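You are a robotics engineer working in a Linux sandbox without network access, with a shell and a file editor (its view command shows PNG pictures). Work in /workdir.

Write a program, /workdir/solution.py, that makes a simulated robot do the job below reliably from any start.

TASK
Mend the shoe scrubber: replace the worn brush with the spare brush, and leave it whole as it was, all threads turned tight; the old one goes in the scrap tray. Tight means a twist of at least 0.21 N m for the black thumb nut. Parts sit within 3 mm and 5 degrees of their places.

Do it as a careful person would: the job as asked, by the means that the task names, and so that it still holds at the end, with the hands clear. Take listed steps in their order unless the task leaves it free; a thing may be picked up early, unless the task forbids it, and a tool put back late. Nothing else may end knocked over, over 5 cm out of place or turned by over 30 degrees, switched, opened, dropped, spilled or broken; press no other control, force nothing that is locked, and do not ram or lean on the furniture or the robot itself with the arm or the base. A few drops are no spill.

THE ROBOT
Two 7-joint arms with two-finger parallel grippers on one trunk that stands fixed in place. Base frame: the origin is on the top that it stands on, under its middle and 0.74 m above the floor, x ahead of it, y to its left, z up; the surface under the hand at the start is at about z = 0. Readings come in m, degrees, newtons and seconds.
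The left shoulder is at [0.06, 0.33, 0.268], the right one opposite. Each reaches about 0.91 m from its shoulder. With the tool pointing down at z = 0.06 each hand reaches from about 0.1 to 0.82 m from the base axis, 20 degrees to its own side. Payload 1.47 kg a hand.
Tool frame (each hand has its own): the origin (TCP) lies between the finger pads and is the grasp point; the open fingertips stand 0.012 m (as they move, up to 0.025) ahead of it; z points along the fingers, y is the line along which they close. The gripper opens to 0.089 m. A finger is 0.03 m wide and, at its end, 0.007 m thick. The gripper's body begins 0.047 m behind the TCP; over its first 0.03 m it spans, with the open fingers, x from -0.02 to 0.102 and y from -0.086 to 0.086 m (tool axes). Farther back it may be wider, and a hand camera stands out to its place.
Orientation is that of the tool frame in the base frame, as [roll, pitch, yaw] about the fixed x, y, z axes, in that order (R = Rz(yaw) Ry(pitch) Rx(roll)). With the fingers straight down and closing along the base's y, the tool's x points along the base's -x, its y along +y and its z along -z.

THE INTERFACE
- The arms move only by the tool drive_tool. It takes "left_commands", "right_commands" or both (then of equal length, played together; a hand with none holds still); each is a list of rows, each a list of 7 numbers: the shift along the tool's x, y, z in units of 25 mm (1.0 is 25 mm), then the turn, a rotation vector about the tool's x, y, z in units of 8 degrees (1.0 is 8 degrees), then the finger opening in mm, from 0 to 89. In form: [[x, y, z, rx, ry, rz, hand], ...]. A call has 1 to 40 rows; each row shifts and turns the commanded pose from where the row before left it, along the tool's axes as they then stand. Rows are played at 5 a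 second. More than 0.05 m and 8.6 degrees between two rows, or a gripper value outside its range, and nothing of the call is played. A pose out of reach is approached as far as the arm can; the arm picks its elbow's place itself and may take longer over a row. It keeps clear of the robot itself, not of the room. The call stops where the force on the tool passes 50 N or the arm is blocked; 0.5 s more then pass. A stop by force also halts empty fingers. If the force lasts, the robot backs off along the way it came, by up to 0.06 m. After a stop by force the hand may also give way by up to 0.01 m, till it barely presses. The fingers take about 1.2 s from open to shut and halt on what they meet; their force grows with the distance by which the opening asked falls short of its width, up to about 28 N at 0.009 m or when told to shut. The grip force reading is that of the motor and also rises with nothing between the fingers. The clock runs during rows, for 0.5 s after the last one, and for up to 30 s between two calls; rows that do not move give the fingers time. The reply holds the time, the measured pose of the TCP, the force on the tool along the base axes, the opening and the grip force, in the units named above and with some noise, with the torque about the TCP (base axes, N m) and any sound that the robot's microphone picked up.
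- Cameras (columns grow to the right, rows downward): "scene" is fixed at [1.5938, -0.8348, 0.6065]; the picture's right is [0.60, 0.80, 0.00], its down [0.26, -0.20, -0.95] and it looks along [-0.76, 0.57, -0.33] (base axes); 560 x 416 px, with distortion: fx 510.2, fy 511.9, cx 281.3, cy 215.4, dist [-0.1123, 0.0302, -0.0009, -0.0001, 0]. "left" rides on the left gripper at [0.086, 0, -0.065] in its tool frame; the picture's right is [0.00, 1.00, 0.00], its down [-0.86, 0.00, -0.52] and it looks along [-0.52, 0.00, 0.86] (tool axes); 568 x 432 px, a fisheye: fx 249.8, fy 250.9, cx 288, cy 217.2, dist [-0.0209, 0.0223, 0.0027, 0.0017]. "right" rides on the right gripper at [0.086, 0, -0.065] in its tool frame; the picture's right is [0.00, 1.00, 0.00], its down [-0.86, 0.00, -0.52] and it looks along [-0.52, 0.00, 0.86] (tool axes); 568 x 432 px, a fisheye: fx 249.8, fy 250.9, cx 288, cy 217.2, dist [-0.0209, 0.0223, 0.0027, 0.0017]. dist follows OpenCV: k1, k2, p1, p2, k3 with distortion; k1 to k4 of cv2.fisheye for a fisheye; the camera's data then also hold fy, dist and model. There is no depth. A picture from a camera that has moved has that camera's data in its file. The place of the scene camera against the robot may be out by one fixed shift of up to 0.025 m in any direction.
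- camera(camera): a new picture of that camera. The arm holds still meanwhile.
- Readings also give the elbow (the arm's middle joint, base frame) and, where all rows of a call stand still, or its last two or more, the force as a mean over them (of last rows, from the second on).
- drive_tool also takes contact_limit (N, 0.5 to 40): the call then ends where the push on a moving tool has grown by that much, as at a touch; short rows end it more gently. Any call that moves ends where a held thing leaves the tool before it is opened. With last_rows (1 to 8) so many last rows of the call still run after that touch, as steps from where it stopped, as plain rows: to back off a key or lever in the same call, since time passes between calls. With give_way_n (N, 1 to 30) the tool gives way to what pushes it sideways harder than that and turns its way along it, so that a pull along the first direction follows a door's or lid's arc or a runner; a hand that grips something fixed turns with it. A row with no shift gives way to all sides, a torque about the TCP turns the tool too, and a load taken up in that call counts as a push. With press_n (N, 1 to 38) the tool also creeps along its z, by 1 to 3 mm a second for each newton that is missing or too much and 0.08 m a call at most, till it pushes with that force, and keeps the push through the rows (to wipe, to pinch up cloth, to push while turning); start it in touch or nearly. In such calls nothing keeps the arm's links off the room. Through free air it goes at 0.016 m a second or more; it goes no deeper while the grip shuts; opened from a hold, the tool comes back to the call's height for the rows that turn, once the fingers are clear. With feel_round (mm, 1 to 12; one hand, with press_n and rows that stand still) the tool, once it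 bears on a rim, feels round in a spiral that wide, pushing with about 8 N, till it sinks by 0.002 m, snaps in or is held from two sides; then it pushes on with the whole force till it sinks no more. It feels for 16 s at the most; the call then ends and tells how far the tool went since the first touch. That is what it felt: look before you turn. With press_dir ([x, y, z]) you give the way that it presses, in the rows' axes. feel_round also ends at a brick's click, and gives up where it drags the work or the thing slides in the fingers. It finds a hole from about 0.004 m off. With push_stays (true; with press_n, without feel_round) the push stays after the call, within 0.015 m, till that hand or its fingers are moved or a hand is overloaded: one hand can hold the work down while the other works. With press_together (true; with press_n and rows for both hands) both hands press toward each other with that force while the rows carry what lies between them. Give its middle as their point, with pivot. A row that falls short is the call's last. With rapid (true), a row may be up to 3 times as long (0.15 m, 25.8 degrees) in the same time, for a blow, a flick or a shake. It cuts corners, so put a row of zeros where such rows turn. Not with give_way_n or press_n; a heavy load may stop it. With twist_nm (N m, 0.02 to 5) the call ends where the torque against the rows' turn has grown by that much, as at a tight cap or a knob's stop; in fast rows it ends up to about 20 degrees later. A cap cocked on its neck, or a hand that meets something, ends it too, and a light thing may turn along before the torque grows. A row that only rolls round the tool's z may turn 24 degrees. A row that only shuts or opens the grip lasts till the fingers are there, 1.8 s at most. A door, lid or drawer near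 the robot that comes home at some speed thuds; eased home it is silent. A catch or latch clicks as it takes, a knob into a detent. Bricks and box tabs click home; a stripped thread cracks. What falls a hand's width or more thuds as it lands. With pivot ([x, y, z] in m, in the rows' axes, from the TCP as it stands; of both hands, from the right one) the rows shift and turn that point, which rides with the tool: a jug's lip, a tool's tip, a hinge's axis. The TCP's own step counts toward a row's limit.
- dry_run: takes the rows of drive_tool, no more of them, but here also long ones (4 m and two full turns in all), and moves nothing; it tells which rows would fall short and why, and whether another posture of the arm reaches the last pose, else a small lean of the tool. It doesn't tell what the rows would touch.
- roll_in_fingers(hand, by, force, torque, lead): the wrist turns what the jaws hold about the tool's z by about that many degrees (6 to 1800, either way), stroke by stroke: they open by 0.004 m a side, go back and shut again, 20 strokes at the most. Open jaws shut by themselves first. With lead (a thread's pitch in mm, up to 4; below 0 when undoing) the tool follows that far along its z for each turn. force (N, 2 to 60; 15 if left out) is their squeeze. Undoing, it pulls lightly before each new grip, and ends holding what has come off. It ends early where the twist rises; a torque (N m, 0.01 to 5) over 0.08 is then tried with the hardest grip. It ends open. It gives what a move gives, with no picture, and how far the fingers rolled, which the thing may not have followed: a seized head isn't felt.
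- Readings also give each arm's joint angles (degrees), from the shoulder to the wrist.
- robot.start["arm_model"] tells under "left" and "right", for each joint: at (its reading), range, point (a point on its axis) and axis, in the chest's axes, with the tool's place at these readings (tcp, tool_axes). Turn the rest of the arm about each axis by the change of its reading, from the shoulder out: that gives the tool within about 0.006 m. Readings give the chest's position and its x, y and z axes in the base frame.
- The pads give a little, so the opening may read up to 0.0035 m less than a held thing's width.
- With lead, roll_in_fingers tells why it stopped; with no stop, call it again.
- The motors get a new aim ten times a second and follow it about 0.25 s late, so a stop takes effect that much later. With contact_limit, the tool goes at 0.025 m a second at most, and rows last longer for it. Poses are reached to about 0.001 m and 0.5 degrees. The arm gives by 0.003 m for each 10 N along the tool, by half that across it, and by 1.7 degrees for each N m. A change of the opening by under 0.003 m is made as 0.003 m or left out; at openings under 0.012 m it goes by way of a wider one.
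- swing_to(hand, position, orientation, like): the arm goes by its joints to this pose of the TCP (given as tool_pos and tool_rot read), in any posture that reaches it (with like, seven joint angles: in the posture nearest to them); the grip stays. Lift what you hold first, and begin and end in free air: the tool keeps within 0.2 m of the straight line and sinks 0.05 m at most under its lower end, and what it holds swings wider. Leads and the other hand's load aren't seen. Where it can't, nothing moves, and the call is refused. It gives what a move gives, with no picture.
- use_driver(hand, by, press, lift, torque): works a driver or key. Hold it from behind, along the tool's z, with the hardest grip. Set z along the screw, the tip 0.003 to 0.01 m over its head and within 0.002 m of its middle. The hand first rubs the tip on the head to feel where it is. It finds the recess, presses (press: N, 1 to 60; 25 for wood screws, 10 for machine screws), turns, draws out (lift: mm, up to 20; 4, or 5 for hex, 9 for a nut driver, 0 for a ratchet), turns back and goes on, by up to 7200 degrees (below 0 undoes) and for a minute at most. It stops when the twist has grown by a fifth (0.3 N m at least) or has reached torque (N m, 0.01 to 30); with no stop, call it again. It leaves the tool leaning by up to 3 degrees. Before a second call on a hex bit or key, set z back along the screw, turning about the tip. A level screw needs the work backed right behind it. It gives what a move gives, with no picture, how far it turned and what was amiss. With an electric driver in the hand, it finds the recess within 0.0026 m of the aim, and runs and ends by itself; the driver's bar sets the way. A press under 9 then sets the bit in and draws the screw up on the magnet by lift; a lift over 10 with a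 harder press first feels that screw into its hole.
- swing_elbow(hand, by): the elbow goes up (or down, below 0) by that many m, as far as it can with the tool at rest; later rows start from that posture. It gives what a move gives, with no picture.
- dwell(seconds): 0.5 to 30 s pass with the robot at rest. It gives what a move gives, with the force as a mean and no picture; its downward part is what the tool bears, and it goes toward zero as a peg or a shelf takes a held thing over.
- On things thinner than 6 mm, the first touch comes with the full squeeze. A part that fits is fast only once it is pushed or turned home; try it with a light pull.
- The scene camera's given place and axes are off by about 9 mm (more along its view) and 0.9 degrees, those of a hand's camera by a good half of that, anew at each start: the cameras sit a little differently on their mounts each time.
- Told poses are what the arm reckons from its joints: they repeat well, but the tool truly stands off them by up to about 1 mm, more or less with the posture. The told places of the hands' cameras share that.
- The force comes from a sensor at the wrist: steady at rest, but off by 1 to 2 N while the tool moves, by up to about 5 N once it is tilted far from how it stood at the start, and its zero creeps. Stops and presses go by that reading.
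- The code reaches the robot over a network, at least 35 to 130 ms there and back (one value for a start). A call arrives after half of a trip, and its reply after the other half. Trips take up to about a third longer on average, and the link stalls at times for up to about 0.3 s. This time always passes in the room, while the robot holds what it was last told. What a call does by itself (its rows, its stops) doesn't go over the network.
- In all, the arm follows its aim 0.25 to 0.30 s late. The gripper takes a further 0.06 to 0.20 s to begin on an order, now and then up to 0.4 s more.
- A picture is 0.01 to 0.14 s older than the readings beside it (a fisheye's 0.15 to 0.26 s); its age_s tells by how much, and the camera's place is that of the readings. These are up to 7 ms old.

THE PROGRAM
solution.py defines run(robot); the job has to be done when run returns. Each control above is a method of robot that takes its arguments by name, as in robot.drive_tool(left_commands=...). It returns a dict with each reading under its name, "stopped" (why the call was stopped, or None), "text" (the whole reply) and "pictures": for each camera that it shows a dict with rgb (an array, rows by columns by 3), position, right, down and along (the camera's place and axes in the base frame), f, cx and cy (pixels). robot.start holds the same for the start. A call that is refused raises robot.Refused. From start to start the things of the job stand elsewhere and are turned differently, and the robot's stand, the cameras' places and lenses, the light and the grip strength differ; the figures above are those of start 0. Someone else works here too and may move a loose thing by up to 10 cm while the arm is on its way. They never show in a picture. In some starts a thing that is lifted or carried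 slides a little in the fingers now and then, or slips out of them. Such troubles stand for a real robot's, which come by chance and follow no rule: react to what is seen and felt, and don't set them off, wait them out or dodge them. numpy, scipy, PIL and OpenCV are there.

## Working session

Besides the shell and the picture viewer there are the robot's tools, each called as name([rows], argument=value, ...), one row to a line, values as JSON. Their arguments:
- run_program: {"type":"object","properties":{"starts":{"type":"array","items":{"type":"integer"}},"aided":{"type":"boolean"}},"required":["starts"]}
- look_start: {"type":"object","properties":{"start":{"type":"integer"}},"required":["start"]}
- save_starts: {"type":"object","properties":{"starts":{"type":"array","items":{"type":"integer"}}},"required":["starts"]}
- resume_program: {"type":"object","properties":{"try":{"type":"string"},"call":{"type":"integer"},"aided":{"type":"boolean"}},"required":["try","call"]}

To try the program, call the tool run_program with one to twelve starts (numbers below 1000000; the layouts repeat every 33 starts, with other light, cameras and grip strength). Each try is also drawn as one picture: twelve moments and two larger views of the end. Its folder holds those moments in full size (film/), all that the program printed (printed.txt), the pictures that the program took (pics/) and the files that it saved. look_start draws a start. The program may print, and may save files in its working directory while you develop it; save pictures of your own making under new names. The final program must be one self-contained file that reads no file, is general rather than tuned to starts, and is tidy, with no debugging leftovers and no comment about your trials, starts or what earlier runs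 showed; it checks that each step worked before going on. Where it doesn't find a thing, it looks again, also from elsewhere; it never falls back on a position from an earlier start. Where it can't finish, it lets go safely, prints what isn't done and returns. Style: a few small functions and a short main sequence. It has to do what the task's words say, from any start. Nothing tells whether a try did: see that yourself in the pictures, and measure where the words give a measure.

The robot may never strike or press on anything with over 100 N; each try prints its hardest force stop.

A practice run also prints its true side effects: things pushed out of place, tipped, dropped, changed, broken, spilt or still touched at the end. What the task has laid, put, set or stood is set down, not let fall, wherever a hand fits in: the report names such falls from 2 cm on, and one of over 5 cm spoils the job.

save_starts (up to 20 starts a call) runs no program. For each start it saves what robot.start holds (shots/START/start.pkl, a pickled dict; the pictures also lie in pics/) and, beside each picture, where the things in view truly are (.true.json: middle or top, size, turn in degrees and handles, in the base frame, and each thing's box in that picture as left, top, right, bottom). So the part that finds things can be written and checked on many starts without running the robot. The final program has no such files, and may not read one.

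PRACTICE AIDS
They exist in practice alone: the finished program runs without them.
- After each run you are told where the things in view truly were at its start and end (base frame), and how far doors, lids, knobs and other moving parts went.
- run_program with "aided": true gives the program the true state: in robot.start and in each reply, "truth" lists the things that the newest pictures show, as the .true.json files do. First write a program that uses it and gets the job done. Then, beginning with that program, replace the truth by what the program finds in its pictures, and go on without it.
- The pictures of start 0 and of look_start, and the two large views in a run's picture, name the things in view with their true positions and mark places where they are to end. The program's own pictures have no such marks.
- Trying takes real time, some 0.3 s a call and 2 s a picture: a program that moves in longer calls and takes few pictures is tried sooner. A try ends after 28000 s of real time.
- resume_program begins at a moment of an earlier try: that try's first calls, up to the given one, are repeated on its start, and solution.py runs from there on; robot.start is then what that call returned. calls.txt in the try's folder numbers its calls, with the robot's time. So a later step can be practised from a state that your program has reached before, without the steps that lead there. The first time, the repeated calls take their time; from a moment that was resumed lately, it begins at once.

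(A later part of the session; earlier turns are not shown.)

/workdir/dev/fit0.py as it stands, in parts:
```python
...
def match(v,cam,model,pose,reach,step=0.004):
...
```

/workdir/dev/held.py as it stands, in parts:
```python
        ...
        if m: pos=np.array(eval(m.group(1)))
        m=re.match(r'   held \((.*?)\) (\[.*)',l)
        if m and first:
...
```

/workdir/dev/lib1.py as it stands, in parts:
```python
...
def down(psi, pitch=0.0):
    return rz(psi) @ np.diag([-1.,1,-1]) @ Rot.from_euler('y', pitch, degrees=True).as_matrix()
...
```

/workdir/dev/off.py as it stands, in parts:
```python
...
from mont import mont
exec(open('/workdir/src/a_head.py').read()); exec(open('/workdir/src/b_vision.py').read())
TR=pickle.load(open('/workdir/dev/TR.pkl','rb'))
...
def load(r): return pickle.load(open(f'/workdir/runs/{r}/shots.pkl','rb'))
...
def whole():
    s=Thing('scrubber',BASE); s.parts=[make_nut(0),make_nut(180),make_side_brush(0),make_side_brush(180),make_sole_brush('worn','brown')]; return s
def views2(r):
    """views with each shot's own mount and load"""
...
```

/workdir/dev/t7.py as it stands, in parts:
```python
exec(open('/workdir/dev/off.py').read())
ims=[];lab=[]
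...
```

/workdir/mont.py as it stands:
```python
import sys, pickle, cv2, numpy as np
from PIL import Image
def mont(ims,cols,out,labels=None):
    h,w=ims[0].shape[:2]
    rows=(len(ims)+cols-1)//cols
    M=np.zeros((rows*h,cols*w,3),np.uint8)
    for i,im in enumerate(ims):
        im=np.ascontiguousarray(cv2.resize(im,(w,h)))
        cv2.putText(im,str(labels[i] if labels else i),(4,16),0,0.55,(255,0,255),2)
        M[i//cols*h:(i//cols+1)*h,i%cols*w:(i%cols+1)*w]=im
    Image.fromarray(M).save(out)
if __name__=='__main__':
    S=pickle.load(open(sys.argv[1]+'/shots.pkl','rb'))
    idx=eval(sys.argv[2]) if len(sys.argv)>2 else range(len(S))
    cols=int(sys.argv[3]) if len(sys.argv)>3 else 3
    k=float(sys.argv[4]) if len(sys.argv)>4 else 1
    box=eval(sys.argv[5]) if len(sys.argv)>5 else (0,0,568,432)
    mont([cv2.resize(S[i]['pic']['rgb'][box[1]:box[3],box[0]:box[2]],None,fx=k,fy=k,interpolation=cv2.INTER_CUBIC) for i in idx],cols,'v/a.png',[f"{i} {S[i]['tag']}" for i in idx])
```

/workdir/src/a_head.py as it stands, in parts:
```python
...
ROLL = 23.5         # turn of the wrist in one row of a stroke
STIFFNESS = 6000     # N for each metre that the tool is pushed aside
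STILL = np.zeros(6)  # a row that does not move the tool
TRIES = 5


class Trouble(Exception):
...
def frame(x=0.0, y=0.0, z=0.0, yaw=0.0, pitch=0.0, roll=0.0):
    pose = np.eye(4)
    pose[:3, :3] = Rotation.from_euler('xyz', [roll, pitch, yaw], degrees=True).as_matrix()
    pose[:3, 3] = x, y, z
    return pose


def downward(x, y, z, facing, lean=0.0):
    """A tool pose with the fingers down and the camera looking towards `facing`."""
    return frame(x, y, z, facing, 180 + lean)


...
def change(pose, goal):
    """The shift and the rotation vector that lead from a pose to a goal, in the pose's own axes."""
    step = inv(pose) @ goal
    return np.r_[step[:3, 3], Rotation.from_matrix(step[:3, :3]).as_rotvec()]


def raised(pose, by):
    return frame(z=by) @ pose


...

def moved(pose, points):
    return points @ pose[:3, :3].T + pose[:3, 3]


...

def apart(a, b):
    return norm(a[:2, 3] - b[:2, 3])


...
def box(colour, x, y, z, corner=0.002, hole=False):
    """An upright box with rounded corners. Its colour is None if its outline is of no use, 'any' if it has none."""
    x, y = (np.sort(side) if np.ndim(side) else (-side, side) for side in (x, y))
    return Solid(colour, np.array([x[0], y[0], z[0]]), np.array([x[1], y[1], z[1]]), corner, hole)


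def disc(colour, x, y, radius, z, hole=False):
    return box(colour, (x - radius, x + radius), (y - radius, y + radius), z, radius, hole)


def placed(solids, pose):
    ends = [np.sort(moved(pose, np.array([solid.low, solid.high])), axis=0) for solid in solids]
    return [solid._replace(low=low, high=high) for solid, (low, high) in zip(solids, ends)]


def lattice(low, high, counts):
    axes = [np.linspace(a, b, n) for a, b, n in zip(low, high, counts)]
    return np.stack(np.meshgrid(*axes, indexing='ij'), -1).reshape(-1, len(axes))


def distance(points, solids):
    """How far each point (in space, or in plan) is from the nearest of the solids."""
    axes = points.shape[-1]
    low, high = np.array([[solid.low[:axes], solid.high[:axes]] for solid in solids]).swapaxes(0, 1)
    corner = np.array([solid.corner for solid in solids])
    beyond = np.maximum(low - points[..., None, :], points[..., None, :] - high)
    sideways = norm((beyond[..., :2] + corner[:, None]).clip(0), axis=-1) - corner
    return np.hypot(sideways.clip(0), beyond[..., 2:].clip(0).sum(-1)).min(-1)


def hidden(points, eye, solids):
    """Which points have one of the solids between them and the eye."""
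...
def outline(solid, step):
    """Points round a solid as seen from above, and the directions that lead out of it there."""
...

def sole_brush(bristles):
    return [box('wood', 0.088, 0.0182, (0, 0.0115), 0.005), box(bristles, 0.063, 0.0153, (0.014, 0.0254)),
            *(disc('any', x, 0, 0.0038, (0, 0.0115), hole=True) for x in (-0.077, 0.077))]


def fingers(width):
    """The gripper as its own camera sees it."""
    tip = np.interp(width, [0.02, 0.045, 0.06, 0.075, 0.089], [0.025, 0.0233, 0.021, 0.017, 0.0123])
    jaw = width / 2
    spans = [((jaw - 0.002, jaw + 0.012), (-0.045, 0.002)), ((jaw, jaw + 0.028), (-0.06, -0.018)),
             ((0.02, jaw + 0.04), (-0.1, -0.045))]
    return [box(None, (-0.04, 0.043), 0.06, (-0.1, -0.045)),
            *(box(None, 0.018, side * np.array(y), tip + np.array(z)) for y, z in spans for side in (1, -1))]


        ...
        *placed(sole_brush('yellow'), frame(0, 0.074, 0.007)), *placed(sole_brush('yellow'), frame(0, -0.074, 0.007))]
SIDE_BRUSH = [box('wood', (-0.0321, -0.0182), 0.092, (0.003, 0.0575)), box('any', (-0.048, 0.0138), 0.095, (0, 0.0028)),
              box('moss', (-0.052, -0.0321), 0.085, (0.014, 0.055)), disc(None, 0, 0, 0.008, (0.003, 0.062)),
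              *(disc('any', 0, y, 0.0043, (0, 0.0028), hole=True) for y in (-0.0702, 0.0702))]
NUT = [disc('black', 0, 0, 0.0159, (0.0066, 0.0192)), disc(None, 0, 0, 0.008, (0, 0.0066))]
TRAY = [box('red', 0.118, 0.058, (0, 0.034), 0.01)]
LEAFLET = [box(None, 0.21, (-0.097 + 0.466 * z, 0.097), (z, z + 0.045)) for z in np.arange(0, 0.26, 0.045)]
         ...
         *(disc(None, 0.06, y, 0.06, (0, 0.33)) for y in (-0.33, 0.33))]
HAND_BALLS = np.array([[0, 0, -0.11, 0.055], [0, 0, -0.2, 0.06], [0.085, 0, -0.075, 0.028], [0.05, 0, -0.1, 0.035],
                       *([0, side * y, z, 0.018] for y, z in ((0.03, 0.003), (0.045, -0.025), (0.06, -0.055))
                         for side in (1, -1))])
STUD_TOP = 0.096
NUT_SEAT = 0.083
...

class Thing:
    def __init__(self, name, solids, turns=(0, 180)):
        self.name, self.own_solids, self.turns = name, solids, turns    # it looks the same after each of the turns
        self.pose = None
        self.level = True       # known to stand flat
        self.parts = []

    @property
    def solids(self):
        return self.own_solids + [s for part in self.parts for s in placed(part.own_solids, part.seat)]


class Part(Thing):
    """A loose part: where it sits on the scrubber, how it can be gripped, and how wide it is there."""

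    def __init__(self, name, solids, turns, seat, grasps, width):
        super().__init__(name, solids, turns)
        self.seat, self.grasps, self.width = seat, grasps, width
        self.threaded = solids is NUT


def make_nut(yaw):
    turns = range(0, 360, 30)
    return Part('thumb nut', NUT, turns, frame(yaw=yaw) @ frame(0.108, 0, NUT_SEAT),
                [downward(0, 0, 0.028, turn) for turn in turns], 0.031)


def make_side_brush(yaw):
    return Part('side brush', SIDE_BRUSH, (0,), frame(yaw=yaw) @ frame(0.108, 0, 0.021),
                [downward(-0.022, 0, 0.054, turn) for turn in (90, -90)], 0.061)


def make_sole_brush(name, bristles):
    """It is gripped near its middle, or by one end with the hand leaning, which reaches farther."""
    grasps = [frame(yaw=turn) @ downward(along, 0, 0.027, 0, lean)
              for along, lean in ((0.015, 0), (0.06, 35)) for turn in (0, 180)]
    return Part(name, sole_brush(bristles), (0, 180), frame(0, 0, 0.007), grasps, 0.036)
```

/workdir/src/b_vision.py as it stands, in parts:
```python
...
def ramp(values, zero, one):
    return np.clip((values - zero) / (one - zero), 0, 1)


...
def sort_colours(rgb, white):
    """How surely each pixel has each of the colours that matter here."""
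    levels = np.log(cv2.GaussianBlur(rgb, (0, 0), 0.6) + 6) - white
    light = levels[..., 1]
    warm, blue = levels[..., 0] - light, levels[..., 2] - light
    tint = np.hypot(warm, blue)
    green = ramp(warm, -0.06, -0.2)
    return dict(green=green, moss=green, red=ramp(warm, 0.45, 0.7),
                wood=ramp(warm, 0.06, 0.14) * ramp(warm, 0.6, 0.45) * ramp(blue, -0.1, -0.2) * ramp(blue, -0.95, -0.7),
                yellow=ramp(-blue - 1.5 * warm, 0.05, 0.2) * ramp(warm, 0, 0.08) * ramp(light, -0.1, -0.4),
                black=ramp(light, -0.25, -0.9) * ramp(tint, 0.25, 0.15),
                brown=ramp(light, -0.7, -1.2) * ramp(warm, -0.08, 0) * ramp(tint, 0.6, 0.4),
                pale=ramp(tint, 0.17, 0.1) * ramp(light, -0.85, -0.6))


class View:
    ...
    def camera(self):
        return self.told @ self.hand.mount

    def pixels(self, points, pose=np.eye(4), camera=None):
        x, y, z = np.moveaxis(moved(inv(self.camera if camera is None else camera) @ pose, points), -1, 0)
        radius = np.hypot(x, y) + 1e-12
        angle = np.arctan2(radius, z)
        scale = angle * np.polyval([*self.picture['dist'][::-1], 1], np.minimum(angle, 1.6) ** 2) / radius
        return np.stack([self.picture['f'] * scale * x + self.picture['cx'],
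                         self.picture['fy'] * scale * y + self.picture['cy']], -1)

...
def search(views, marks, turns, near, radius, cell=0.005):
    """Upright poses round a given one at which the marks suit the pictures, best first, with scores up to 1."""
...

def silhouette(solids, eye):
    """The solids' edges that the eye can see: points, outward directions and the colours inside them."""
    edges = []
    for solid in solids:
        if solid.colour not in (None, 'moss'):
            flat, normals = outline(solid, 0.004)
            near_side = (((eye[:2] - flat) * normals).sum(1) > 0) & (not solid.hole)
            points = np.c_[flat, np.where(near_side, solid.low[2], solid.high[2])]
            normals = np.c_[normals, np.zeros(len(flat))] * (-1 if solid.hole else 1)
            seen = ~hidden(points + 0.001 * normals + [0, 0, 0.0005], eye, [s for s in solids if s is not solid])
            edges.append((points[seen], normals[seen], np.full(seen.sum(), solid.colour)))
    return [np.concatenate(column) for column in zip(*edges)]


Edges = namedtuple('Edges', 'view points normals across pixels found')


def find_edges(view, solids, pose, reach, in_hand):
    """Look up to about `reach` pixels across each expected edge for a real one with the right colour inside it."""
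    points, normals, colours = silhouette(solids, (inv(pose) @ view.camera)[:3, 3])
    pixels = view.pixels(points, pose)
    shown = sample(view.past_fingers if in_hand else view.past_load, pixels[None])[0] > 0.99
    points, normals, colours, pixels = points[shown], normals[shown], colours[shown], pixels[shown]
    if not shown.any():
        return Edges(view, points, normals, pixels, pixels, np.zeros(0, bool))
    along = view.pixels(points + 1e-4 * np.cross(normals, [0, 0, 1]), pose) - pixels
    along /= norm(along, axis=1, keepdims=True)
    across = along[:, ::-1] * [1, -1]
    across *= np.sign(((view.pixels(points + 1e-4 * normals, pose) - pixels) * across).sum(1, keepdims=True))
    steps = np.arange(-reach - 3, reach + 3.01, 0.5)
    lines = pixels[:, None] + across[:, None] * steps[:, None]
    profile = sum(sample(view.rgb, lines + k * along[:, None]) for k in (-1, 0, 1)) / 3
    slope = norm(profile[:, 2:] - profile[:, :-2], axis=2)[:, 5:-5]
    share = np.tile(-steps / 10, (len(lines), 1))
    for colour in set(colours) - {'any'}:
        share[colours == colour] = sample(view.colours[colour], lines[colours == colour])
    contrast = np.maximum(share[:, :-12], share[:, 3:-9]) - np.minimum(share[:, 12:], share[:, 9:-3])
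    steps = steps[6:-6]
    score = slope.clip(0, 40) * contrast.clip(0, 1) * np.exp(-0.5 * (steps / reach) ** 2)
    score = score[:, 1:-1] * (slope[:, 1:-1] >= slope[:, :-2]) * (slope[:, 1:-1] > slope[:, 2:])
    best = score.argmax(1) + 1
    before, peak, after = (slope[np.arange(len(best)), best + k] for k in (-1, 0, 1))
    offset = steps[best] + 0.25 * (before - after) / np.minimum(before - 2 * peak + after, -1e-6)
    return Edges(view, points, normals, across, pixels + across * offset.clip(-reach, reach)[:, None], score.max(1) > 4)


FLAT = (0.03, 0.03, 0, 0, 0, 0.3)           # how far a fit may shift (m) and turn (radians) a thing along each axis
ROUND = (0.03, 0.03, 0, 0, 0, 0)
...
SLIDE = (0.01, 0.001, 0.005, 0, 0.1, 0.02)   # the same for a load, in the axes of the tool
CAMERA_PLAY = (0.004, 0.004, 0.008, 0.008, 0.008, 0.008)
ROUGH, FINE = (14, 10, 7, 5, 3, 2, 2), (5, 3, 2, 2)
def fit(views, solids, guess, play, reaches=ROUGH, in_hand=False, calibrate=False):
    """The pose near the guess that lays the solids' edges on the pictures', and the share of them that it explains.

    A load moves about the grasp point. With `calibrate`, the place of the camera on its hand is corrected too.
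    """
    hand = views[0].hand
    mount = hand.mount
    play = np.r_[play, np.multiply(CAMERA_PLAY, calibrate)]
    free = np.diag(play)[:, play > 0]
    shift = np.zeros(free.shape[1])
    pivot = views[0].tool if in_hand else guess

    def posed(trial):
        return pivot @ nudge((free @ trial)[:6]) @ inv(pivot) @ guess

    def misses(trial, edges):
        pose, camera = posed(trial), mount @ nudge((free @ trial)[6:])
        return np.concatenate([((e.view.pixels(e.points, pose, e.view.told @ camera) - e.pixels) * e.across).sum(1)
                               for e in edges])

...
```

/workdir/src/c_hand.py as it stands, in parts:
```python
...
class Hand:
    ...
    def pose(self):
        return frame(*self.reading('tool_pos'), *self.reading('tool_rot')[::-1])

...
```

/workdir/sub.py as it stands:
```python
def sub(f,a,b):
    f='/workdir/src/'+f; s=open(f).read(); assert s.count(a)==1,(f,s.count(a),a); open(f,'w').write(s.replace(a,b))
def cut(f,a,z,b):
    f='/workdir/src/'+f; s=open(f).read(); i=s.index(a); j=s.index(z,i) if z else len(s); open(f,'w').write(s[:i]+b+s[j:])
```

View /workdir/v/a.png

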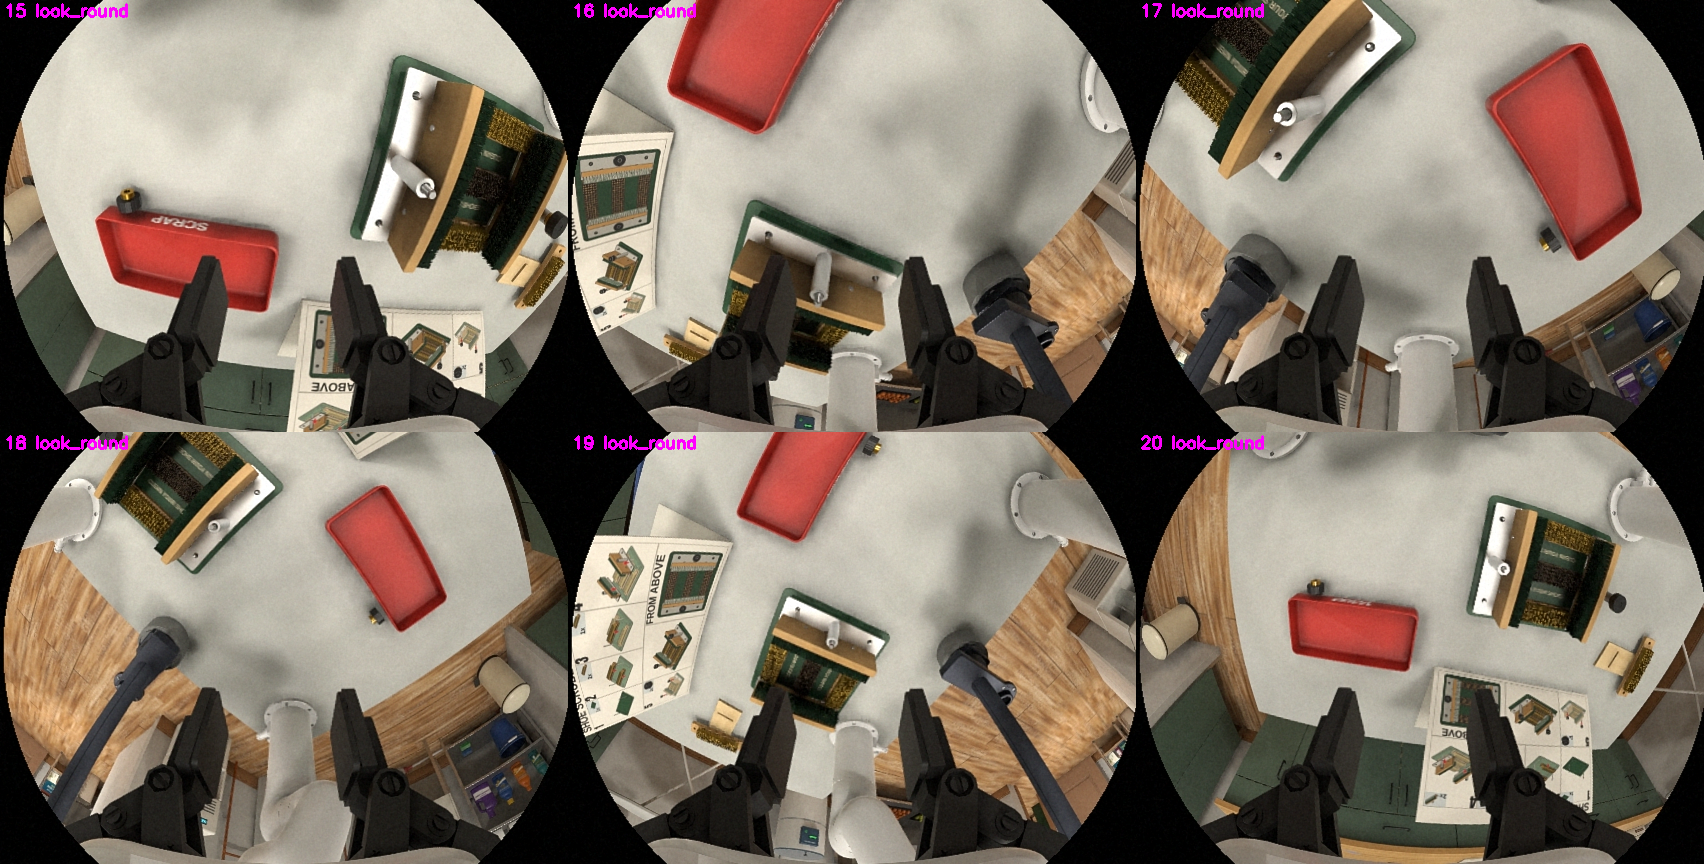

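```bash
cd /workdir; cut -c1-420 runs/015_start108/log.txt | head -12; for f in runs/015_*; do head -3 $f/log.txt | cut -c1-170; done | grep -v survey | head -30
```

```text
  #1 t2 l rise<go_home<survey n5 [435.3, 154.0, 360.5] [179.9, 0.0, 179.9] F [-0.1, 0.1, 0.0] Tz 0.0 w 0.0887 q [40, -12, -13, 108, -3, 84, -152] 
  #2 t6 l swing [144.6, 650.6, 360.0] [180.0, 0.2, 75.0] q [-72, -28, -2, 122, -1, 87, 1] None
  #3 t7 r rise<go_home<survey n3 [373.0, -119.4, 359.9] [-180.0, 0.0, 180.0] F [0.0, -0.5, 0.4] Tz 0.0 w 0.0887 q [47, -20, -11, 115, -4, 85, -143] 
  #4 t10 r swing [144.4, -650.5, 360.4] [-180.0, 0.1, -74.9] q [-73, -28, -2, 122, -1, 86, 1] None
  #5 t13 l fly<look_round<survey n11 [360.4, 359.4, 389.4] [179.8, 15.2, -104.3] F [-0.2, -0.5, 0.0] Tz -0.01 w 0.0887 q [-14, -37, 13, 124, -7, 88, -107] 
  #6 t13 look 0 look_round
  #7 t15 l fly<look_round<survey n7 [360.2, 359.3, 389.9] [-179.9, 14.9, 5.7] F [-0.1, -0.2, -0.3] Tz -0.01 w 0.0887 q [-44, -23, 28, 108, 8, 107, -11] 
  #8 t15 look 1 look_round
  #9 t18 l fly<look_round<survey n7 [359.8, 360.3, 390.2] [-179.8, 14.9, 115.7] F [0.5, 0.4, 0.1] Tz -0.01 w 0.0887 q [-68, -44, 28, 121, 34, 103, 75] 
  #10 t18 look 2 look_round
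   search [(0.84, 572, 83, -96), (0.59, 523, -76, -112), (0.54, 555, -12, -100), (0.54, 596, 179, -100)]
  #11 t20 l swing [144.2, 650.2, 359.3] [179.8, 0.4, 75.0] q [-72, -28, -3, 122, -1, 87, 1] None
  #2 t5 l swing [144.8, 650.0, 359.5] [179.8, 0.1, 75.1] q [-72, -28, -2, 122, -1, 86, 1] None
  #1 t4 l swing [145.1, 650.2, 360.1] [-180.0, -0.1, 75.0] q [-73, -28, -2, 122, -1, 86, 1] None
  #3 t8 r swing [144.3, -649.5, 359.5] [-179.8, 0.0, -75.2] q [-73, -28, -2, 122, -1, 86, 1] None
  #2 t6 l swing [144.5, 650.1, 359.8] [179.7, 0.1, 74.9] q [-72, -28, -2, 122, -1, 86, 1] None
  #1 t4 l swing [144.7, 649.9, 360.5] [179.9, 0.1, 75.1] q [-72, -28, -2, 122, -1, 86, 1] None
  #3 t9 r swing [144.1, -649.9, 359.7] [180.0, 0.1, -75.0] q [-73, -28, -2, 122, -1, 86, 1] None
  #2 t6 l swing [144.6, 650.6, 360.0] [180.0, 0.2, 75.0] q [-72, -28, -2, 122, -1, 87, 1] None
  #2 t5 l swing [144.9, 650.3, 360.1] [180.0, 0.0, 75.1] q [-72, -28, -2, 122, -1, 86, 1] None
  #2 t5 l swing [145.1, 649.4, 359.8] [-179.9, -0.1, 74.9] q [-72, -28, -2, 122, -1, 86, 1] None
  #2 t5 l swing [145.0, 650.0, 359.6] [179.8, -0.1, 75.1] q [-73, -28, -2, 122, -1, 86, 1] None
  #2 t5 l swing [144.4, 649.8, 359.8] [-179.9, -0.1, 75.0] q [-72, -28, -2, 122, -1, 86, 1] None
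  #2 t5 l swing [145.2, 649.9, 359.5] [179.8, -0.1, 75.1] q [-73, -28, -2, 122, -1, 86, 1] None
```

```bash
cd /workdir; grep -B7 -A6 -m1 "REFUSED" runs/015_start108/log.txt | cut -c1-330; grep -n "REFUSED" runs/015_start108/log.txt | wc -l; wc -l runs/015_start108/log.txt; tail -5 runs/015_start108/log.txt | cut -c1-400; cat runs/015_start108/printed.txt | tail -5
```

```text
  #21 t33 look 7 look_round
  #22 t35 r fly<look_round<calibrate n7 [259.9, 24.6, 190.1] [179.8, 0.0, 170.6] F [0.2, -0.2, -0.4] Tz 0.0 w 0.0887 q [0, -18, 58, 133, 18, 58, -124] 
  #23 t35 look 8 look_round
   search [(0.69, 259, 20, 52), (0.19, 214, 55, 52), (0.18, 300, -9, 55)]
   fit calibrate 3 (260.0 20.0 0.0|0.0 0.0 52.0) -> (258.9 19.5 0.0|0.0 0.0 52.6) share 0.72
mount right (3.8 -4.9 4.6|0.1 -0.2 -0.1)
  #24 t38 r rise<go_home<look_round n9 [259.9, 25.2, 359.9] [179.8, 0.1, 170.5] F [-0.3, 0.0, -0.3] Tz 0.0 w 0.0887 q [2, -22, 47, 109, 16, 86, -125] 
REFUSED it found no way there; nothing moved {'hand': 'right', 'position': [np.float64(0.145), np.float64(-0.65), np.float64(0.36)], 'orientation': [180, 0, np.float64(-75.0)], 'like': [-75, -28, 0, 122, 0, 87, 0]}
>> withdraw []
  #25 t39 l grip<withdraw<run n1 [144.9, 650.2, 360.3] [180.0, 0.0, 74.9] F [0.1, 0.2, -0.1] Tz 0.0 w 0.08 q [-72, -28, -2, 122, -1, 86, 1] 
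  #26 t40 l swing [144.9, 650.2, 360.4] [180.0, 0.0, 74.9] q [-72, -28, -2, 122, -1, 86, 1] None
  #27 t41 r grip<withdraw<run n1 [259.8, 25.3, 359.7] [179.8, 0.1, 170.5] F [-0.3, 0.1, -0.1] Tz 0.01 w 0.08 q [2, -22, 47, 109, 16, 86, -125] 
  #28 t45 r swing [144.2, -650.1, 359.9] [-179.7, -0.1, -75.1] q [-71, -28, -3, 122, -1, 86, 1] None
1
39 runs/015_start108/log.txt
>> withdraw []
  #25 t39 l grip<withdraw<run n1 [144.9, 650.2, 360.3] [180.0, 0.0, 74.9] F [0.1, 0.2, -0.1] Tz 0.0 w 0.08 q [-72, -28, -2, 122, -1, 86, 1] 
  #26 t40 l swing [144.9, 650.2, 360.4] [180.0, 0.0, 74.9] q [-72, -28, -2, 122, -1, 86, 1] None
  #27 t41 r grip<withdraw<run n1 [259.8, 25.3, 359.7] [179.8, 0.1, 170.5] F [-0.3, 0.1, -0.1] Tz 0.01 w 0.08 q [2, -22, 47, 109, 16, 86, -125] 
  #28 t45 r swing [144.2, -650.1, 359.9] [-179.7, -0.1, -75.1] q [-71, -28, -3, 122, -1, 86, 1] None
Stopped: it found no way there; nothing moved. Not done: taking off a thumb nut, taking off a thumb nut, taking off a side brush, taking off a side brush, putting the worn brush in the scrap tray, fitting the spare brush, putting back a side brush, putting back a side brush, putting back a thumb nut, putting back a thumb nut.
```

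```bash
cd /workdir/src; cp -r ../src ../dev/src_v15; cat ../sub.py; PYTHONPATH=.. python3 - <<'EOF'
from sub import *
f='a_head.py'
sub(f,"""STIFFNESS = 6000     # N for each metre that the tool is pushed aside
STILL = np.zeros(6)  # a row that does not move the tool
TRIES = 5
""","""STIFFNESS = 6000    # N for each metre that the tool is pushed aside
MOST_LEAN = 55      # how far the hand can lean over without touching the table
TRIES = 8
STILL = np.zeros(6)
""")
sub(f,"""def moved(pose, points):""",'''def drawn_back(tool, by):
    """A tool pose shifted upwards along the jaws' faces, so that the fingers clear what is between them."""
    up = tool[2, :3] * [1, 0, 1]
    return tool @ frame(*(by * up / norm(up)))


def moved(pose, points):''')
sub(f,"""def apart(a, b):""",'''def tilt(pose):
    """How far a pose's z axis is from the vertical, whether it points up or down."""
    return np.degrees(np.arccos(np.clip(pose[2, 2], -1, 1)))


def apart(a, b):''')
sub(f,'''    """How far a pose's z axis is from the vertical, whether it points up or down."""\n''','')
sub(f,"""    ends = [np.sort(moved(pose, np.array([solid.low, solid.high])), axis=0) for solid in solids]
    return [solid._replace(low=low, high=high) for solid, (low, high) in zip(solids, ends)]
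""",'''    """The upright boxes round solids that are brought to a pose."""
    corners = [moved(pose, lattice(solid.low, solid.high, (2, 2, 2))) for solid in solids]
    return [solid._replace(low=points.min(0), high=points.max(0), corner=solid.corner if tilt(pose) < 1 else 0)
            for solid, points in zip(solids, corners)]
''')
sub(f,'''    """How far each point (in space, or in plan) is from the nearest of the solids."""
    axes = points.shape[-1]
    low, high = np.array([[solid.low[:axes], solid.high[:axes]] for solid in solids]).swapaxes(0, 1)
''','''    """How far each point is from the nearest of the solids."""
    low, high = np.array([[solid.low, solid.high] for solid in solids]).swapaxes(0, 1)
''')
sub(f,"beyond[..., 2:].clip(0).sum(-1)).min(-1)","beyond[..., 2].clip(0)).min(-1)")
sub(f,"""def sole_brush(bristles):
    return [box('wood', 0.088, 0.0182, (0, 0.0115), 0.005), box(bristles, 0.063, 0.0153, (0.014, 0.0254)),""",
"""def sole_brush(bristles, height=0.0254):
    return [box('wood', 0.088, 0.0182, (0, 0.0115), 0.005), box(bristles, 0.063, 0.0153, (0.014, height)),""")
sub(f,"""    return [box(None, (-0.04, 0.043), 0.06, (-0.1, -0.045)),
            *(box(None, 0.018, side * np.array(y), tip + np.array(z)) for y, z in spans for side in (1, -1))]
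""",'''    return [box(None, (-0.04, 0.037), 0.012, (-0.1, -0.045)),
            *(box(None, (-0.04, 0.043), (0.012 * side, 0.06 * side), (-0.1, -0.045)) for side in (1, -1)),
            *(box(None, 0.018, side * np.array(y), tip + np.array(z)) for y, z in spans for side in (1, -1))]


def hand_balls(width=0.06):
    """The room that the hand needs, as balls (x, y, z, radius). The last eight are the fingertips."""
    body = [[0, 0, -0.11, 0.055], [0, 0, -0.2, 0.06], [0.085, 0, -0.075, 0.028], [0.05, 0, -0.1, 0.035]]
    finger = [(0, 0.015, -0.025, 0.018), (0, 0.03, -0.055, 0.018),
              *((x, 0.004, z, 0.005) for x in (-0.011, 0.011) for z in (0, 0.018))]
    return np.array(body + [[x, side * (width / 2 + y), z, radius] for x, y, z, radius in finger for side in (1, -1)])
''')
cut(f,"SIDE_BRUSH = [","TRAY = [","""SIDE_BRUSH = [box('wood', 0.092, (-0.0321, -0.0182), (0.003, 0.0575)), box('any', 0.095, (-0.048, 0.0138), (0, 0.0028)),
              box('moss', 0.085, (-0.052, -0.0321), (0.014, 0.055)), disc(None, 0, 0, 0.008, (0.003, 0.062)),
              *(disc('any', x, 0, 0.0043, (0, 0.0028), hole=True) for x in (-0.0702, 0.0702))]
NUT = [disc('black', 0, 0, 0.0159, (0.0066, 0.0192)), disc('brass', 0, 0, 0.008, (0, 0.0066))]
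""")
cut(f,"HAND_BALLS = ","STUD_TOP","")
i=open(f).read().index("class Thing:"); s=open(f).read()[:i]
s+='''class Thing:
    def __init__(self, name, solids, turns=(0, 180)):
        self.name, self.own_solids, self.turns = name, solids, turns    # it looks the same after each of the turns
        self.pose = None
        self.level = True       # known to stand upright and flat
        self.parts = []

    @property
    def solids(self):
        return self.own_solids + [s for part in self.parts for s in placed(part.own_solids, part.seat)]


class Grasp:
    """A way to grip a part. One for a part that has fallen over tells how to tip it, so that it rights itself."""

    def __init__(self, pose, width, tipped=None):
        self.pose, self.width, self.tipped = pose, width, tipped
        self.failures = 0


class Part(Thing):
    """A loose part: its seat on the scrubber, how far over that it meets its pins or stud, how it may lie and be gripped."""

    def __init__(self, name, solids, turns, seat, entry, rolls, grasps):
        super().__init__(name, solids, turns)
        self.seat, self.entry, self.grasps = seat, entry, grasps
        self.threaded = solids is NUT
        self.skin = np.array([[*point, z] for solid in solids if not solid.hole
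                              for point in outline(solid, 0.012)[0] for z in (solid.low[2], solid.high[2])])
        self.stances = [self.resting(frame(roll=roll)) for roll in rolls]

    def resting(self, turned):
        """The pose at which the part, so turned, touches the table."""
        return raised(turned, -moved(turned, self.skin)[:, 2].min())


def fallen_brush_grasps(roll, y, z, width):
    """For a brush that has rolled over; the fingertips reach to (y, z) of its cross-section."""
    return [Grasp(frame(along, y, z, roll=-roll) @ downward(0, 0, 0.023, turn), width,
                  frame(roll=roll - np.copysign(MOST_LEAN, roll))) for along in (0, -0.04, 0.04) for turn in (0, 180)]


def fallen_nut_grasps(turn):
    return [Grasp(downward(0, 0, 0.013, turn, lean) @ frame(x=shift, z=-0.02), 0.031,
                  frame(pitch=min(MOST_LEAN - lean, 0)) @ frame(yaw=-turn))
            for lean in range(30, 181, 30) for shift in ((-0.008,) if lean > 120 else (0, -0.01, 0.01))]


def make_nut(yaw):
    turns = range(0, 360, 30)
    grasps = [grasp for turn in turns for grasp in (Grasp(downward(0, 0, 0.028, turn), 0.031), *fallen_nut_grasps(turn))]
    return Part('thumb nut', NUT, turns, frame(yaw=yaw) @ frame(0.108, 0, NUT_SEAT), 0.005, (0, 47, 90, 180), grasps)


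def make_side_brush(yaw):
    fallen = [(90, -0.026, 0.03, 0.06), (-95, -0.02, 0.029, 0.059), (171, -0.021, 0.03, 0.063)]
    grasps = [*(Grasp(downward(0, -0.022, 0.054, turn), 0.061) for turn in (0, 180)),
              *(grasp for way in fallen for grasp in fallen_brush_grasps(*way))]
    return Part('side brush', SIDE_BRUSH, (0,), frame(yaw=yaw) @ frame(0.108, 0, 0.021, -90), STUD_TOP - 0.021,
                (0, 90, -95, 171), grasps)


def make_sole_brush(name, bristles, height):
    fallen = [(90, 0, height / 2, height), (-90, 0, height / 2, height), (180, 0, 0.013, 0.036)]
    grasps = [*(Grasp(frame(yaw=turn) @ downward(0.015, 0, 0.027, 0), 0.036) for turn in (0, 180)),
              *(grasp for way in fallen for grasp in fallen_brush_grasps(*way))]
    return Part(name, sole_brush(bristles, height), (0, 180), frame(0, 0, 0.007), 0.011, (0, 90, 180), grasps)


FAR_GRASPS = [Grasp(frame(yaw=turn) @ downward(0.06, 0, 0.027, 0, 35), 0.036) for turn in (0, 180)]

'''
open(f,'w').write(s)

f='b_vision.py'
sub(f,"""    return dict(green=green, moss=green, red=ramp(warm, 0.45, 0.7),""","""    return dict(green=green, moss=green, red=ramp(warm, 0.45, 0.7), brass=ramp(blue, -0.2, -0.4) * ramp(warm, 0, 0.08),""")
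cut(f,"def silhouette(","Edges = ",'''def silhouette(solids, eye):
    """The solids' edges that the eye sees against a background: points, outward directions and the colours inside."""
    edges = []
    for solid in solids:
        if solid.colour not in (None, 'moss'):
            flat, normals = outline(solid, 0.004)
            side_seen = (((eye[:2] - flat) * normals).sum(1) > 0) & (not solid.hole)
            for z, way in ((solid.low[2], -1), (solid.high[2], 1)):
                points = np.c_[flat, np.full(len(flat), z)]
                outside = points + np.c_[0.001 * normals, np.full(len(flat), np.copysign(0.0005, eye[2] - z))]
                seen = (side_seen != (way * (eye[2] - z) > 0)) & ~hidden(outside, eye, [s for s in solids if s is not solid])
                outward = np.c_[-normals, np.zeros(len(flat))] if solid.hole else np.c_[normals, np.full(len(flat), way)]
                edges.append((points[seen], outward[seen], np.full(seen.sum(), solid.colour)))
    return [np.concatenate(column) for column in zip(*edges)]


''')
sub(f,"'view points normals across pixels found'","'view points normals across pixels found blur'")
sub(f,"np.zeros(0, bool))","np.zeros(0, bool), np.zeros(0))")
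sub(f,"""    return Edges(view, points, normals, across, pixels + across * offset.clip(-reach, reach)[:, None], score.max(1) > 4)
""","""    ragged = np.isin(colours, BRISTLES) * 0.3 / norm(moved(pose, points) - view.camera[:3, 3], axis=1)
    return Edges(view, points, normals, across, pixels + across * offset.clip(-reach, reach)[:, None],
                 score.max(1) > 4, np.hypot(1, ragged))
""")
cut(f,"FLAT = (","CAMERA_PLAY","""BRISTLES = ('yellow', 'brown', 'moss')
FLAT = (0.03, 0.03, 0, 0, 0, 0.3)           # how far a fit may shift (m) and turn (radians) a thing along each axis
ASKEW = (0.03, 0.03, 0.03, 0.2, 0.2, 0.3)
SLIDE = (0.005, 0.001, 0.005, 0.02, 0.05, 0.02)   # the same for a load, in the axes of the tool
""")
sub(f,"pivot = views[0].tool if in_hand else guess","pivot = views[0].tool if in_hand else frame(*guess[:3, 3])")
sub(f,"""((e.view.pixels(e.points, pose, e.view.told @ camera) - e.pixels) * e.across).sum(1)
                               for e in edges])""","""((e.view.pixels(e.points, pose, e.view.told @ camera) - e.pixels) * e.across).sum(1)
                               / e.blur for e in edges])""")
EOF
cd ..; sed -i "s/make_sole_brush('worn','brown')/make_sole_brush('worn','brown',0.02)/" dev/off.py
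cat > dev/t8.py <<'EOF'
exec(open('/workdir/dev/off.py').read())
import re
# in-hand fits of sole brushes against the truth in the log
def truth_at(r):
    out={}; n=None
    for l in open(f'/workdir/runs/{r}/log.txt'):
        m=re.search(r'look (\d+)',l)
        if m: n=int(m.group(1))
        m=re.match(r'   held \((.*?)\) (\[.*)',l)
        if m: out[n]=eval(m.group(2))
    return out
play=eval(sys.argv[1]) if len(sys.argv)>1 else SLIDE
for r in ['015_start%d'%s for s in (101,102,103,109,111,118,41,62)]:
    V=views2(r); T=truth_at(r)
    for name,sol,c in (('worn brush',sole_brush('brown',.0195),.0105),('spare brush',sole_brush('yellow'),.0135)):
        vs=[(i,v) for i,v in enumerate(V) if v.load==name and i in T][:3]
        if not vs: continue
        anchor=vs[0][1].held; row=[]
        for i,v in vs:
            if norm(change(anchor,v.held)[3:])>.3: break
            p,s=fit([v],sol,v.tool@anchor,play,in_hand=True); h=inv(v.tool)@p
            e=(moved(p,np.array([0,0,c]))-T[i][0][0])*1000
            row.append('dz%5.1f tilt %.1f/%d p%5.1f r%5.1f s%.2f'%(e[2],tilt(p),T[i][0][2],*np.degrees(change(inv(anchor),inv(h))[[4,3]]),s))
        print(r[9:],name[:2],' | '.join(row))
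EOF
python3 dev/t8.py
```

```text
def sub(f,a,b):
    f='/workdir/src/'+f; s=open(f).read(); assert s.count(a)==1,(f,s.count(a),a); open(f,'w').write(s.replace(a,b))
def cut(f,a,z,b):
    f='/workdir/src/'+f; s=open(f).read(); i=s.index(a); j=s.index(z,i) if z else len(s); open(f,'w').write(s[:i]+b+s[j:])
101 wo dz -5.4 tilt 0.6/0 p  0.4 r -0.2 s0.63
101 sp dz -0.5 tilt 4.4/3 p  4.2 r  0.2 s0.66 | dz -0.3 tilt 0.3/1 p  4.1 r  0.1 s0.71 | dz -0.5 tilt 1.0/2 p  4.0 r  0.1 s0.74
102 wo dz -5.2 tilt 0.1/0 p -0.2 r  0.0 s0.48
102 sp dz  0.8 tilt 1.9/2 p  1.9 r -0.2 s0.48 | dz -0.5 tilt 1.6/2 p  1.6 r -0.4 s0.74 | dz  0.0 tilt 2.7/2 p  1.5 r -0.4 s0.72
103 wo dz -4.1 tilt 1.1/1 p  0.9 r  0.2 s0.59
103 sp dz  1.3 tilt 1.5/1 p  1.8 r -0.1 s0.55 | dz -0.0 tilt 1.9/1 p  1.3 r  0.0 s0.61 | dz -0.1 tilt 0.2/2 p  1.4 r  0.1 s0.64
109 wo dz -2.1 tilt 5.3/3 p  5.4 r -0.4 s0.50
109 sp dz  1.1 tilt 3.0/6 p  2.8 r -0.2 s0.46 | dz -0.9 tilt 2.4/6 p  2.4 r -0.1 s0.66
111 wo dz -4.9 tilt 0.3/0 p  0.2 r -0.3 s0.52
111 sp dz  1.5 tilt 2.4/3 p  2.4 r -0.2 s0.64 | dz  1.4 tilt 1.1/3 p  2.4 r -0.3 s0.77 | dz  0.7 tilt 1.8/5 p  2.3 r -0.3 s0.73
118 wo dz -2.7 tilt 0.8/1 p  1.3 r -0.2 s0.53
118 sp dz  0.0 tilt 2.2/0 p  2.0 r  0.0 s0.56 | dz  0.7 tilt 1.2/3 p  2.2 r  0.4 s0.72 | dz  0.8 tilt 0.3/3 p  2.2 r  0.4 s0.72
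41 wo dz -5.2 tilt 0.4/1 p  0.8 r  0.3 s0.55
41 sp dz -1.4 tilt 1.5/1 p  1.3 r  0.2 s0.55 | dz  0.6 tilt 1.8/1 p  2.8 r -0.0 s0.74 | dz  0.8 tilt 0.9/2 p  2.8 r  0.2 s0.70
62 wo dz -4.8 tilt 0.7/0 p  0.5 r  0.1 s0.60
62 sp dz  0.3 tilt 2.1/1 p  2.2 r  0.3 s0.60 | dz  0.0 tilt 1.1/2 p  2.2 r  0.3 s0.67 | dz  0.3 tilt 1.6/4 p  2.3 r  0.3 s0.64
```

```bash
cd /workdir; python3 - <<'EOF'
import json,glob
t=json.load(open(glob.glob('shots/0/pics/*scene.true.json')[0] if glob.glob('shots/0/pics/*scene.true.json') else glob.glob('shots/*/*scene*.true.json')[0]))
for x in (t if isinstance(t,list) else t.get('things',t)): print({k:v for k,v in x.items() if k in('name','size','centre','tilt')})
EOF
cat > dev/t8.py <<'EOF'
exec(open('/workdir/dev/off.py').read())
import re
def truth_at(r):
    out={}; n=None
    for l in open(f'/workdir/runs/{r}/log.txt'):
        m=re.search(r'look (\d+)',l)
        if m: n=int(m.group(1))
        m=re.match(r'   held \((.*?)\) (\[.*)',l)
        if m: out[n]=eval(m.group(2))
    return out
D={'worn brush':[],'spare brush':[]}
for r in ['015_start%d'%s for s in (101,102,103,109,111,118,41,62)]:
    V=views2(r); T=truth_at(r)
    for name in D:
        vs=[(i,v) for i,v in enumerate(V) if v.load==name and i in T][:2]
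        D[name]+=[(v,vs[0][1].held,T[i][0],r) for i,v in vs if norm(change(vs[0][1].held,v.held)[3:])<.3]
for name,col,G in (('spare brush','yellow',[(h,l,w) for h in (.0254,.028,.03) for l in (.063,.065) for w in (.0153,.0163)]),('worn brush','brown',[(h,l,w) for h in (.02,.023,.026) for l in (.063,.065) for w in (.0153,.0165)])):
  for h,l,w in G:
    sol=sole_brush(col); sol[1]=box(col,l,w,(.014,h)); R=[]
    for v,a,t,r in D[name]:
        p,s=fit([v],sol,v.tool@a,SLIDE,in_hand=True)
        e=(moved(p,np.array([0,0,.0152]))-t[0])*1000
        R.append((e[2],np.degrees(change(inv(a),inv(p)@v.tool)[4]),s))
    R=np.array(R); print(name[:2],h,l,w,'dz %.1f+-%.1f pitch med %.1f share %.2f'%(R[:,0].mean(),R[:,0].std(),np.median(R[:,1]),R[:,2].mean()))
EOF
python3 dev/t8.py
```

```text
{'name': 'shoe scrubber base', 'centre': [0.596, -0.169, 0.048], 'size': [0.26, 0.216, 0.096], 'tilt': 0}
{'name': 'spare brush', 'centre': [0.242, 0.096, 0.027], 'size': [0.176, 0.036, 0.032], 'tilt': 16}
{'name': 'yellow sole brush', 'centre': [0.64, -0.228, 0.023], 'size': [0.176, 0.036, 0.032], 'tilt': 0}
{'name': 'yellow sole brush', 'centre': [0.551, -0.109, 0.023], 'size': [0.176, 0.036, 0.032], 'tilt': 0}
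{'name': 'green side brush', 'centre': [0.524, -0.222, 0.052], 'size': [0.066, 0.19, 0.062], 'tilt': 0}
{'name': 'green side brush', 'centre': [0.667, -0.116, 0.052], 'size': [0.066, 0.19, 0.062], 'tilt': 0}
{'name': 'black thumb nut', 'centre': [0.509, -0.233, 0.093], 'size': [0.032, 0.032, 0.021], 'tilt': 0}
{'name': 'black thumb nut', 'centre': [0.682, -0.104, 0.094], 'size': [0.032, 0.032, 0.021], 'tilt': 0}
{'name': 'worn brush', 'centre': [0.596, -0.169, 0.023], 'size': [0.176, 0.036, 0.032], 'tilt': 0}
{'name': 'scrap', 'size': [0.234, 0.114]}
{'name': 'shoe scrubber leaflet', 'centre': [0.607, 0.258, 0.133], 'size': [0.42, 0.193, 0.265], 'tilt': 0}
{'name': 'brush rest', 'centre': [0.204, 0.05, 0.008], 'size': [0.2, 0.07, 0.015], 'tilt': 0}
sp 0.0254 0.063 0.0153 dz 2.0+-0.8 pitch med 2.2 share 0.63
sp 0.0254 0.063 0.0163 dz 1.5+-0.5 pitch med 1.9 share 0.68
sp 0.0254 0.065 0.0153 dz 1.7+-0.9 pitch med 2.1 share 0.60
sp 0.0254 0.065 0.0163 dz 1.1+-0.4 pitch med 1.5 share 0.64
sp 0.028 0.063 0.0153 dz 0.3+-0.5 pitch med 1.0 share 0.67
sp 0.028 0.063 0.0163 dz 0.1+-0.3 pitch med 0.8 share 0.66
sp 0.028 0.065 0.0153 dz 0.0+-0.8 pitch med 0.9 share 0.64
sp 0.028 0.065 0.0163 dz -0.4+-0.4 pitch med 0.5 share 0.63
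sp 0.03 0.063 0.0153 dz -0.5+-0.8 pitch med 0.6 share 0.67
sp 0.03 0.063 0.0163 dz -1.0+-0.4 pitch med 0.0 share 0.64
sp 0.03 0.065 0.0153 dz -1.0+-0.8 pitch med 0.3 share 0.66
sp 0.03 0.065 0.0163 dz -1.4+-0.4 pitch med -0.3 share 0.64
wo 0.02 0.063 0.0153 dz 0.3+-1.3 pitch med 0.4 share 0.55
wo 0.02 0.063 0.0165 dz 0.2+-1.3 pitch med 0.4 share 0.58
wo 0.02 0.065 0.0153 dz 0.4+-1.2 pitch med 0.5 share 0.56
wo 0.02 0.065 0.0165 dz 0.2+-1.3 pitch med 0.4 share 0.56
wo 0.023 0.063 0.0153 dz -0.0+-1.3 pitch med 0.2 share 0.61
wo 0.023 0.063 0.0165 dz 0.0+-1.3 pitch med 0.3 share 0.60
wo 0.023 0.065 0.0153 dz -0.0+-1.2 pitch med 0.2 share 0.61
wo 0.023 0.065 0.0165 dz -0.1+-1.2 pitch med 0.3 share 0.57
wo 0.026 0.063 0.0153 dz -0.6+-1.3 pitch med -0.2 share 0.64
wo 0.026 0.063 0.0165 dz -0.8+-1.7 pitch med -0.4 share 0.58
wo 0.026 0.065 0.0153 dz -1.3+-0.6 pitch med -0.4 share 0.63
wo 0.026 0.065 0.0165 dz -1.2+-0.8 pitch med -0.4 share 0.51
```

```bash
cd /workdir; cat > dev/t9.py <<'EOF'
exec(open('/workdir/dev/off.py').read())
import re
D=[]
for r in ['015_start%d'%s for s in (101,102,103,109,111,118,41,62)]:
    V=views2(r); L=open(f'/workdir/runs/{r}/log.txt').read().split('\n')
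    k=[i for i,l in enumerate(L) if 'sight spare' in l][0]
    t=eval(L[k].split('True')[1])[0]; p=[float(x) for x in re.search(r'-> \((.*)\)',L[k-1]).group(1).replace('|',' ').split()]
    n=[int(re.search(r'look (\d+)',l).group(1)) for l in L[:k] if re.search(r'look \d+',l)][-3:]
    D.append(([V[i] for i in n],frame(*np.array(p[:3])/1000,*p[3:][::-1]),t))
for h,l,w in [(.0254,.063,.0153),(.028,.063,.016),(.03,.063,.016),(.03,.063,.0155),(.03,.0635,.0165)]:
    sol=sole_brush('yellow'); sol[1]=box('yellow',l,w,(.014,h)); R=[]
    for vs,g,t in D:
        p,s=fit(vs,sol,g,ASKEW); e=(moved(p,np.array([0,0,.016]))-t[0])*1000
        R.append((*e,tilt(p)-t[2],s,Rotation.from_matrix(p[:3,:3]).as_euler('xyz',degrees=True)[0]))
    R=np.array(R); print(h,l,w,R[:,:5].mean(0).round(2),R[:,:5].std(0).round(2),R[:,5].round(1))
EOF
python3 dev/t9.py
```

```text
0.0254 0.063 0.0153 [-0.08 -0.83  0.2   0.56  0.72] [1.23 1.08 1.01 1.02 0.02] [ 1.  -8.8 -1.6 11.8  2.9  2.2 -0.8  6.2]
0.028 0.063 0.016 [-0.02 -0.66 -0.16 -0.17  0.74] [1.27 0.83 0.8  0.58 0.03] [-0.5 -7.2 -0.4 10.1 -0.7  2.   0.3  5.1]
0.03 0.063 0.016 [-0.06 -0.66 -0.33  0.04  0.7 ] [1.3  0.77 0.85 0.85 0.03] [-1.  -7.6  0.9 11.1 -0.7  1.3  0.9  5.4]
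0.03 0.063 0.0155 [-0.02 -0.6  -0.32 -0.24  0.72] [1.23 0.78 0.9  0.84 0.04] [-1.5 -6.8 -0.7  9.  -0.6  2.  -0.1  5.2]
0.03 0.0635 0.0165 [-0.01 -0.67 -0.27 -0.13  0.68] [1.31 0.65 0.86 0.81 0.03] [-0.  -5.9  1.2 11.6 -0.6  0.6  1.7  5.3]
```

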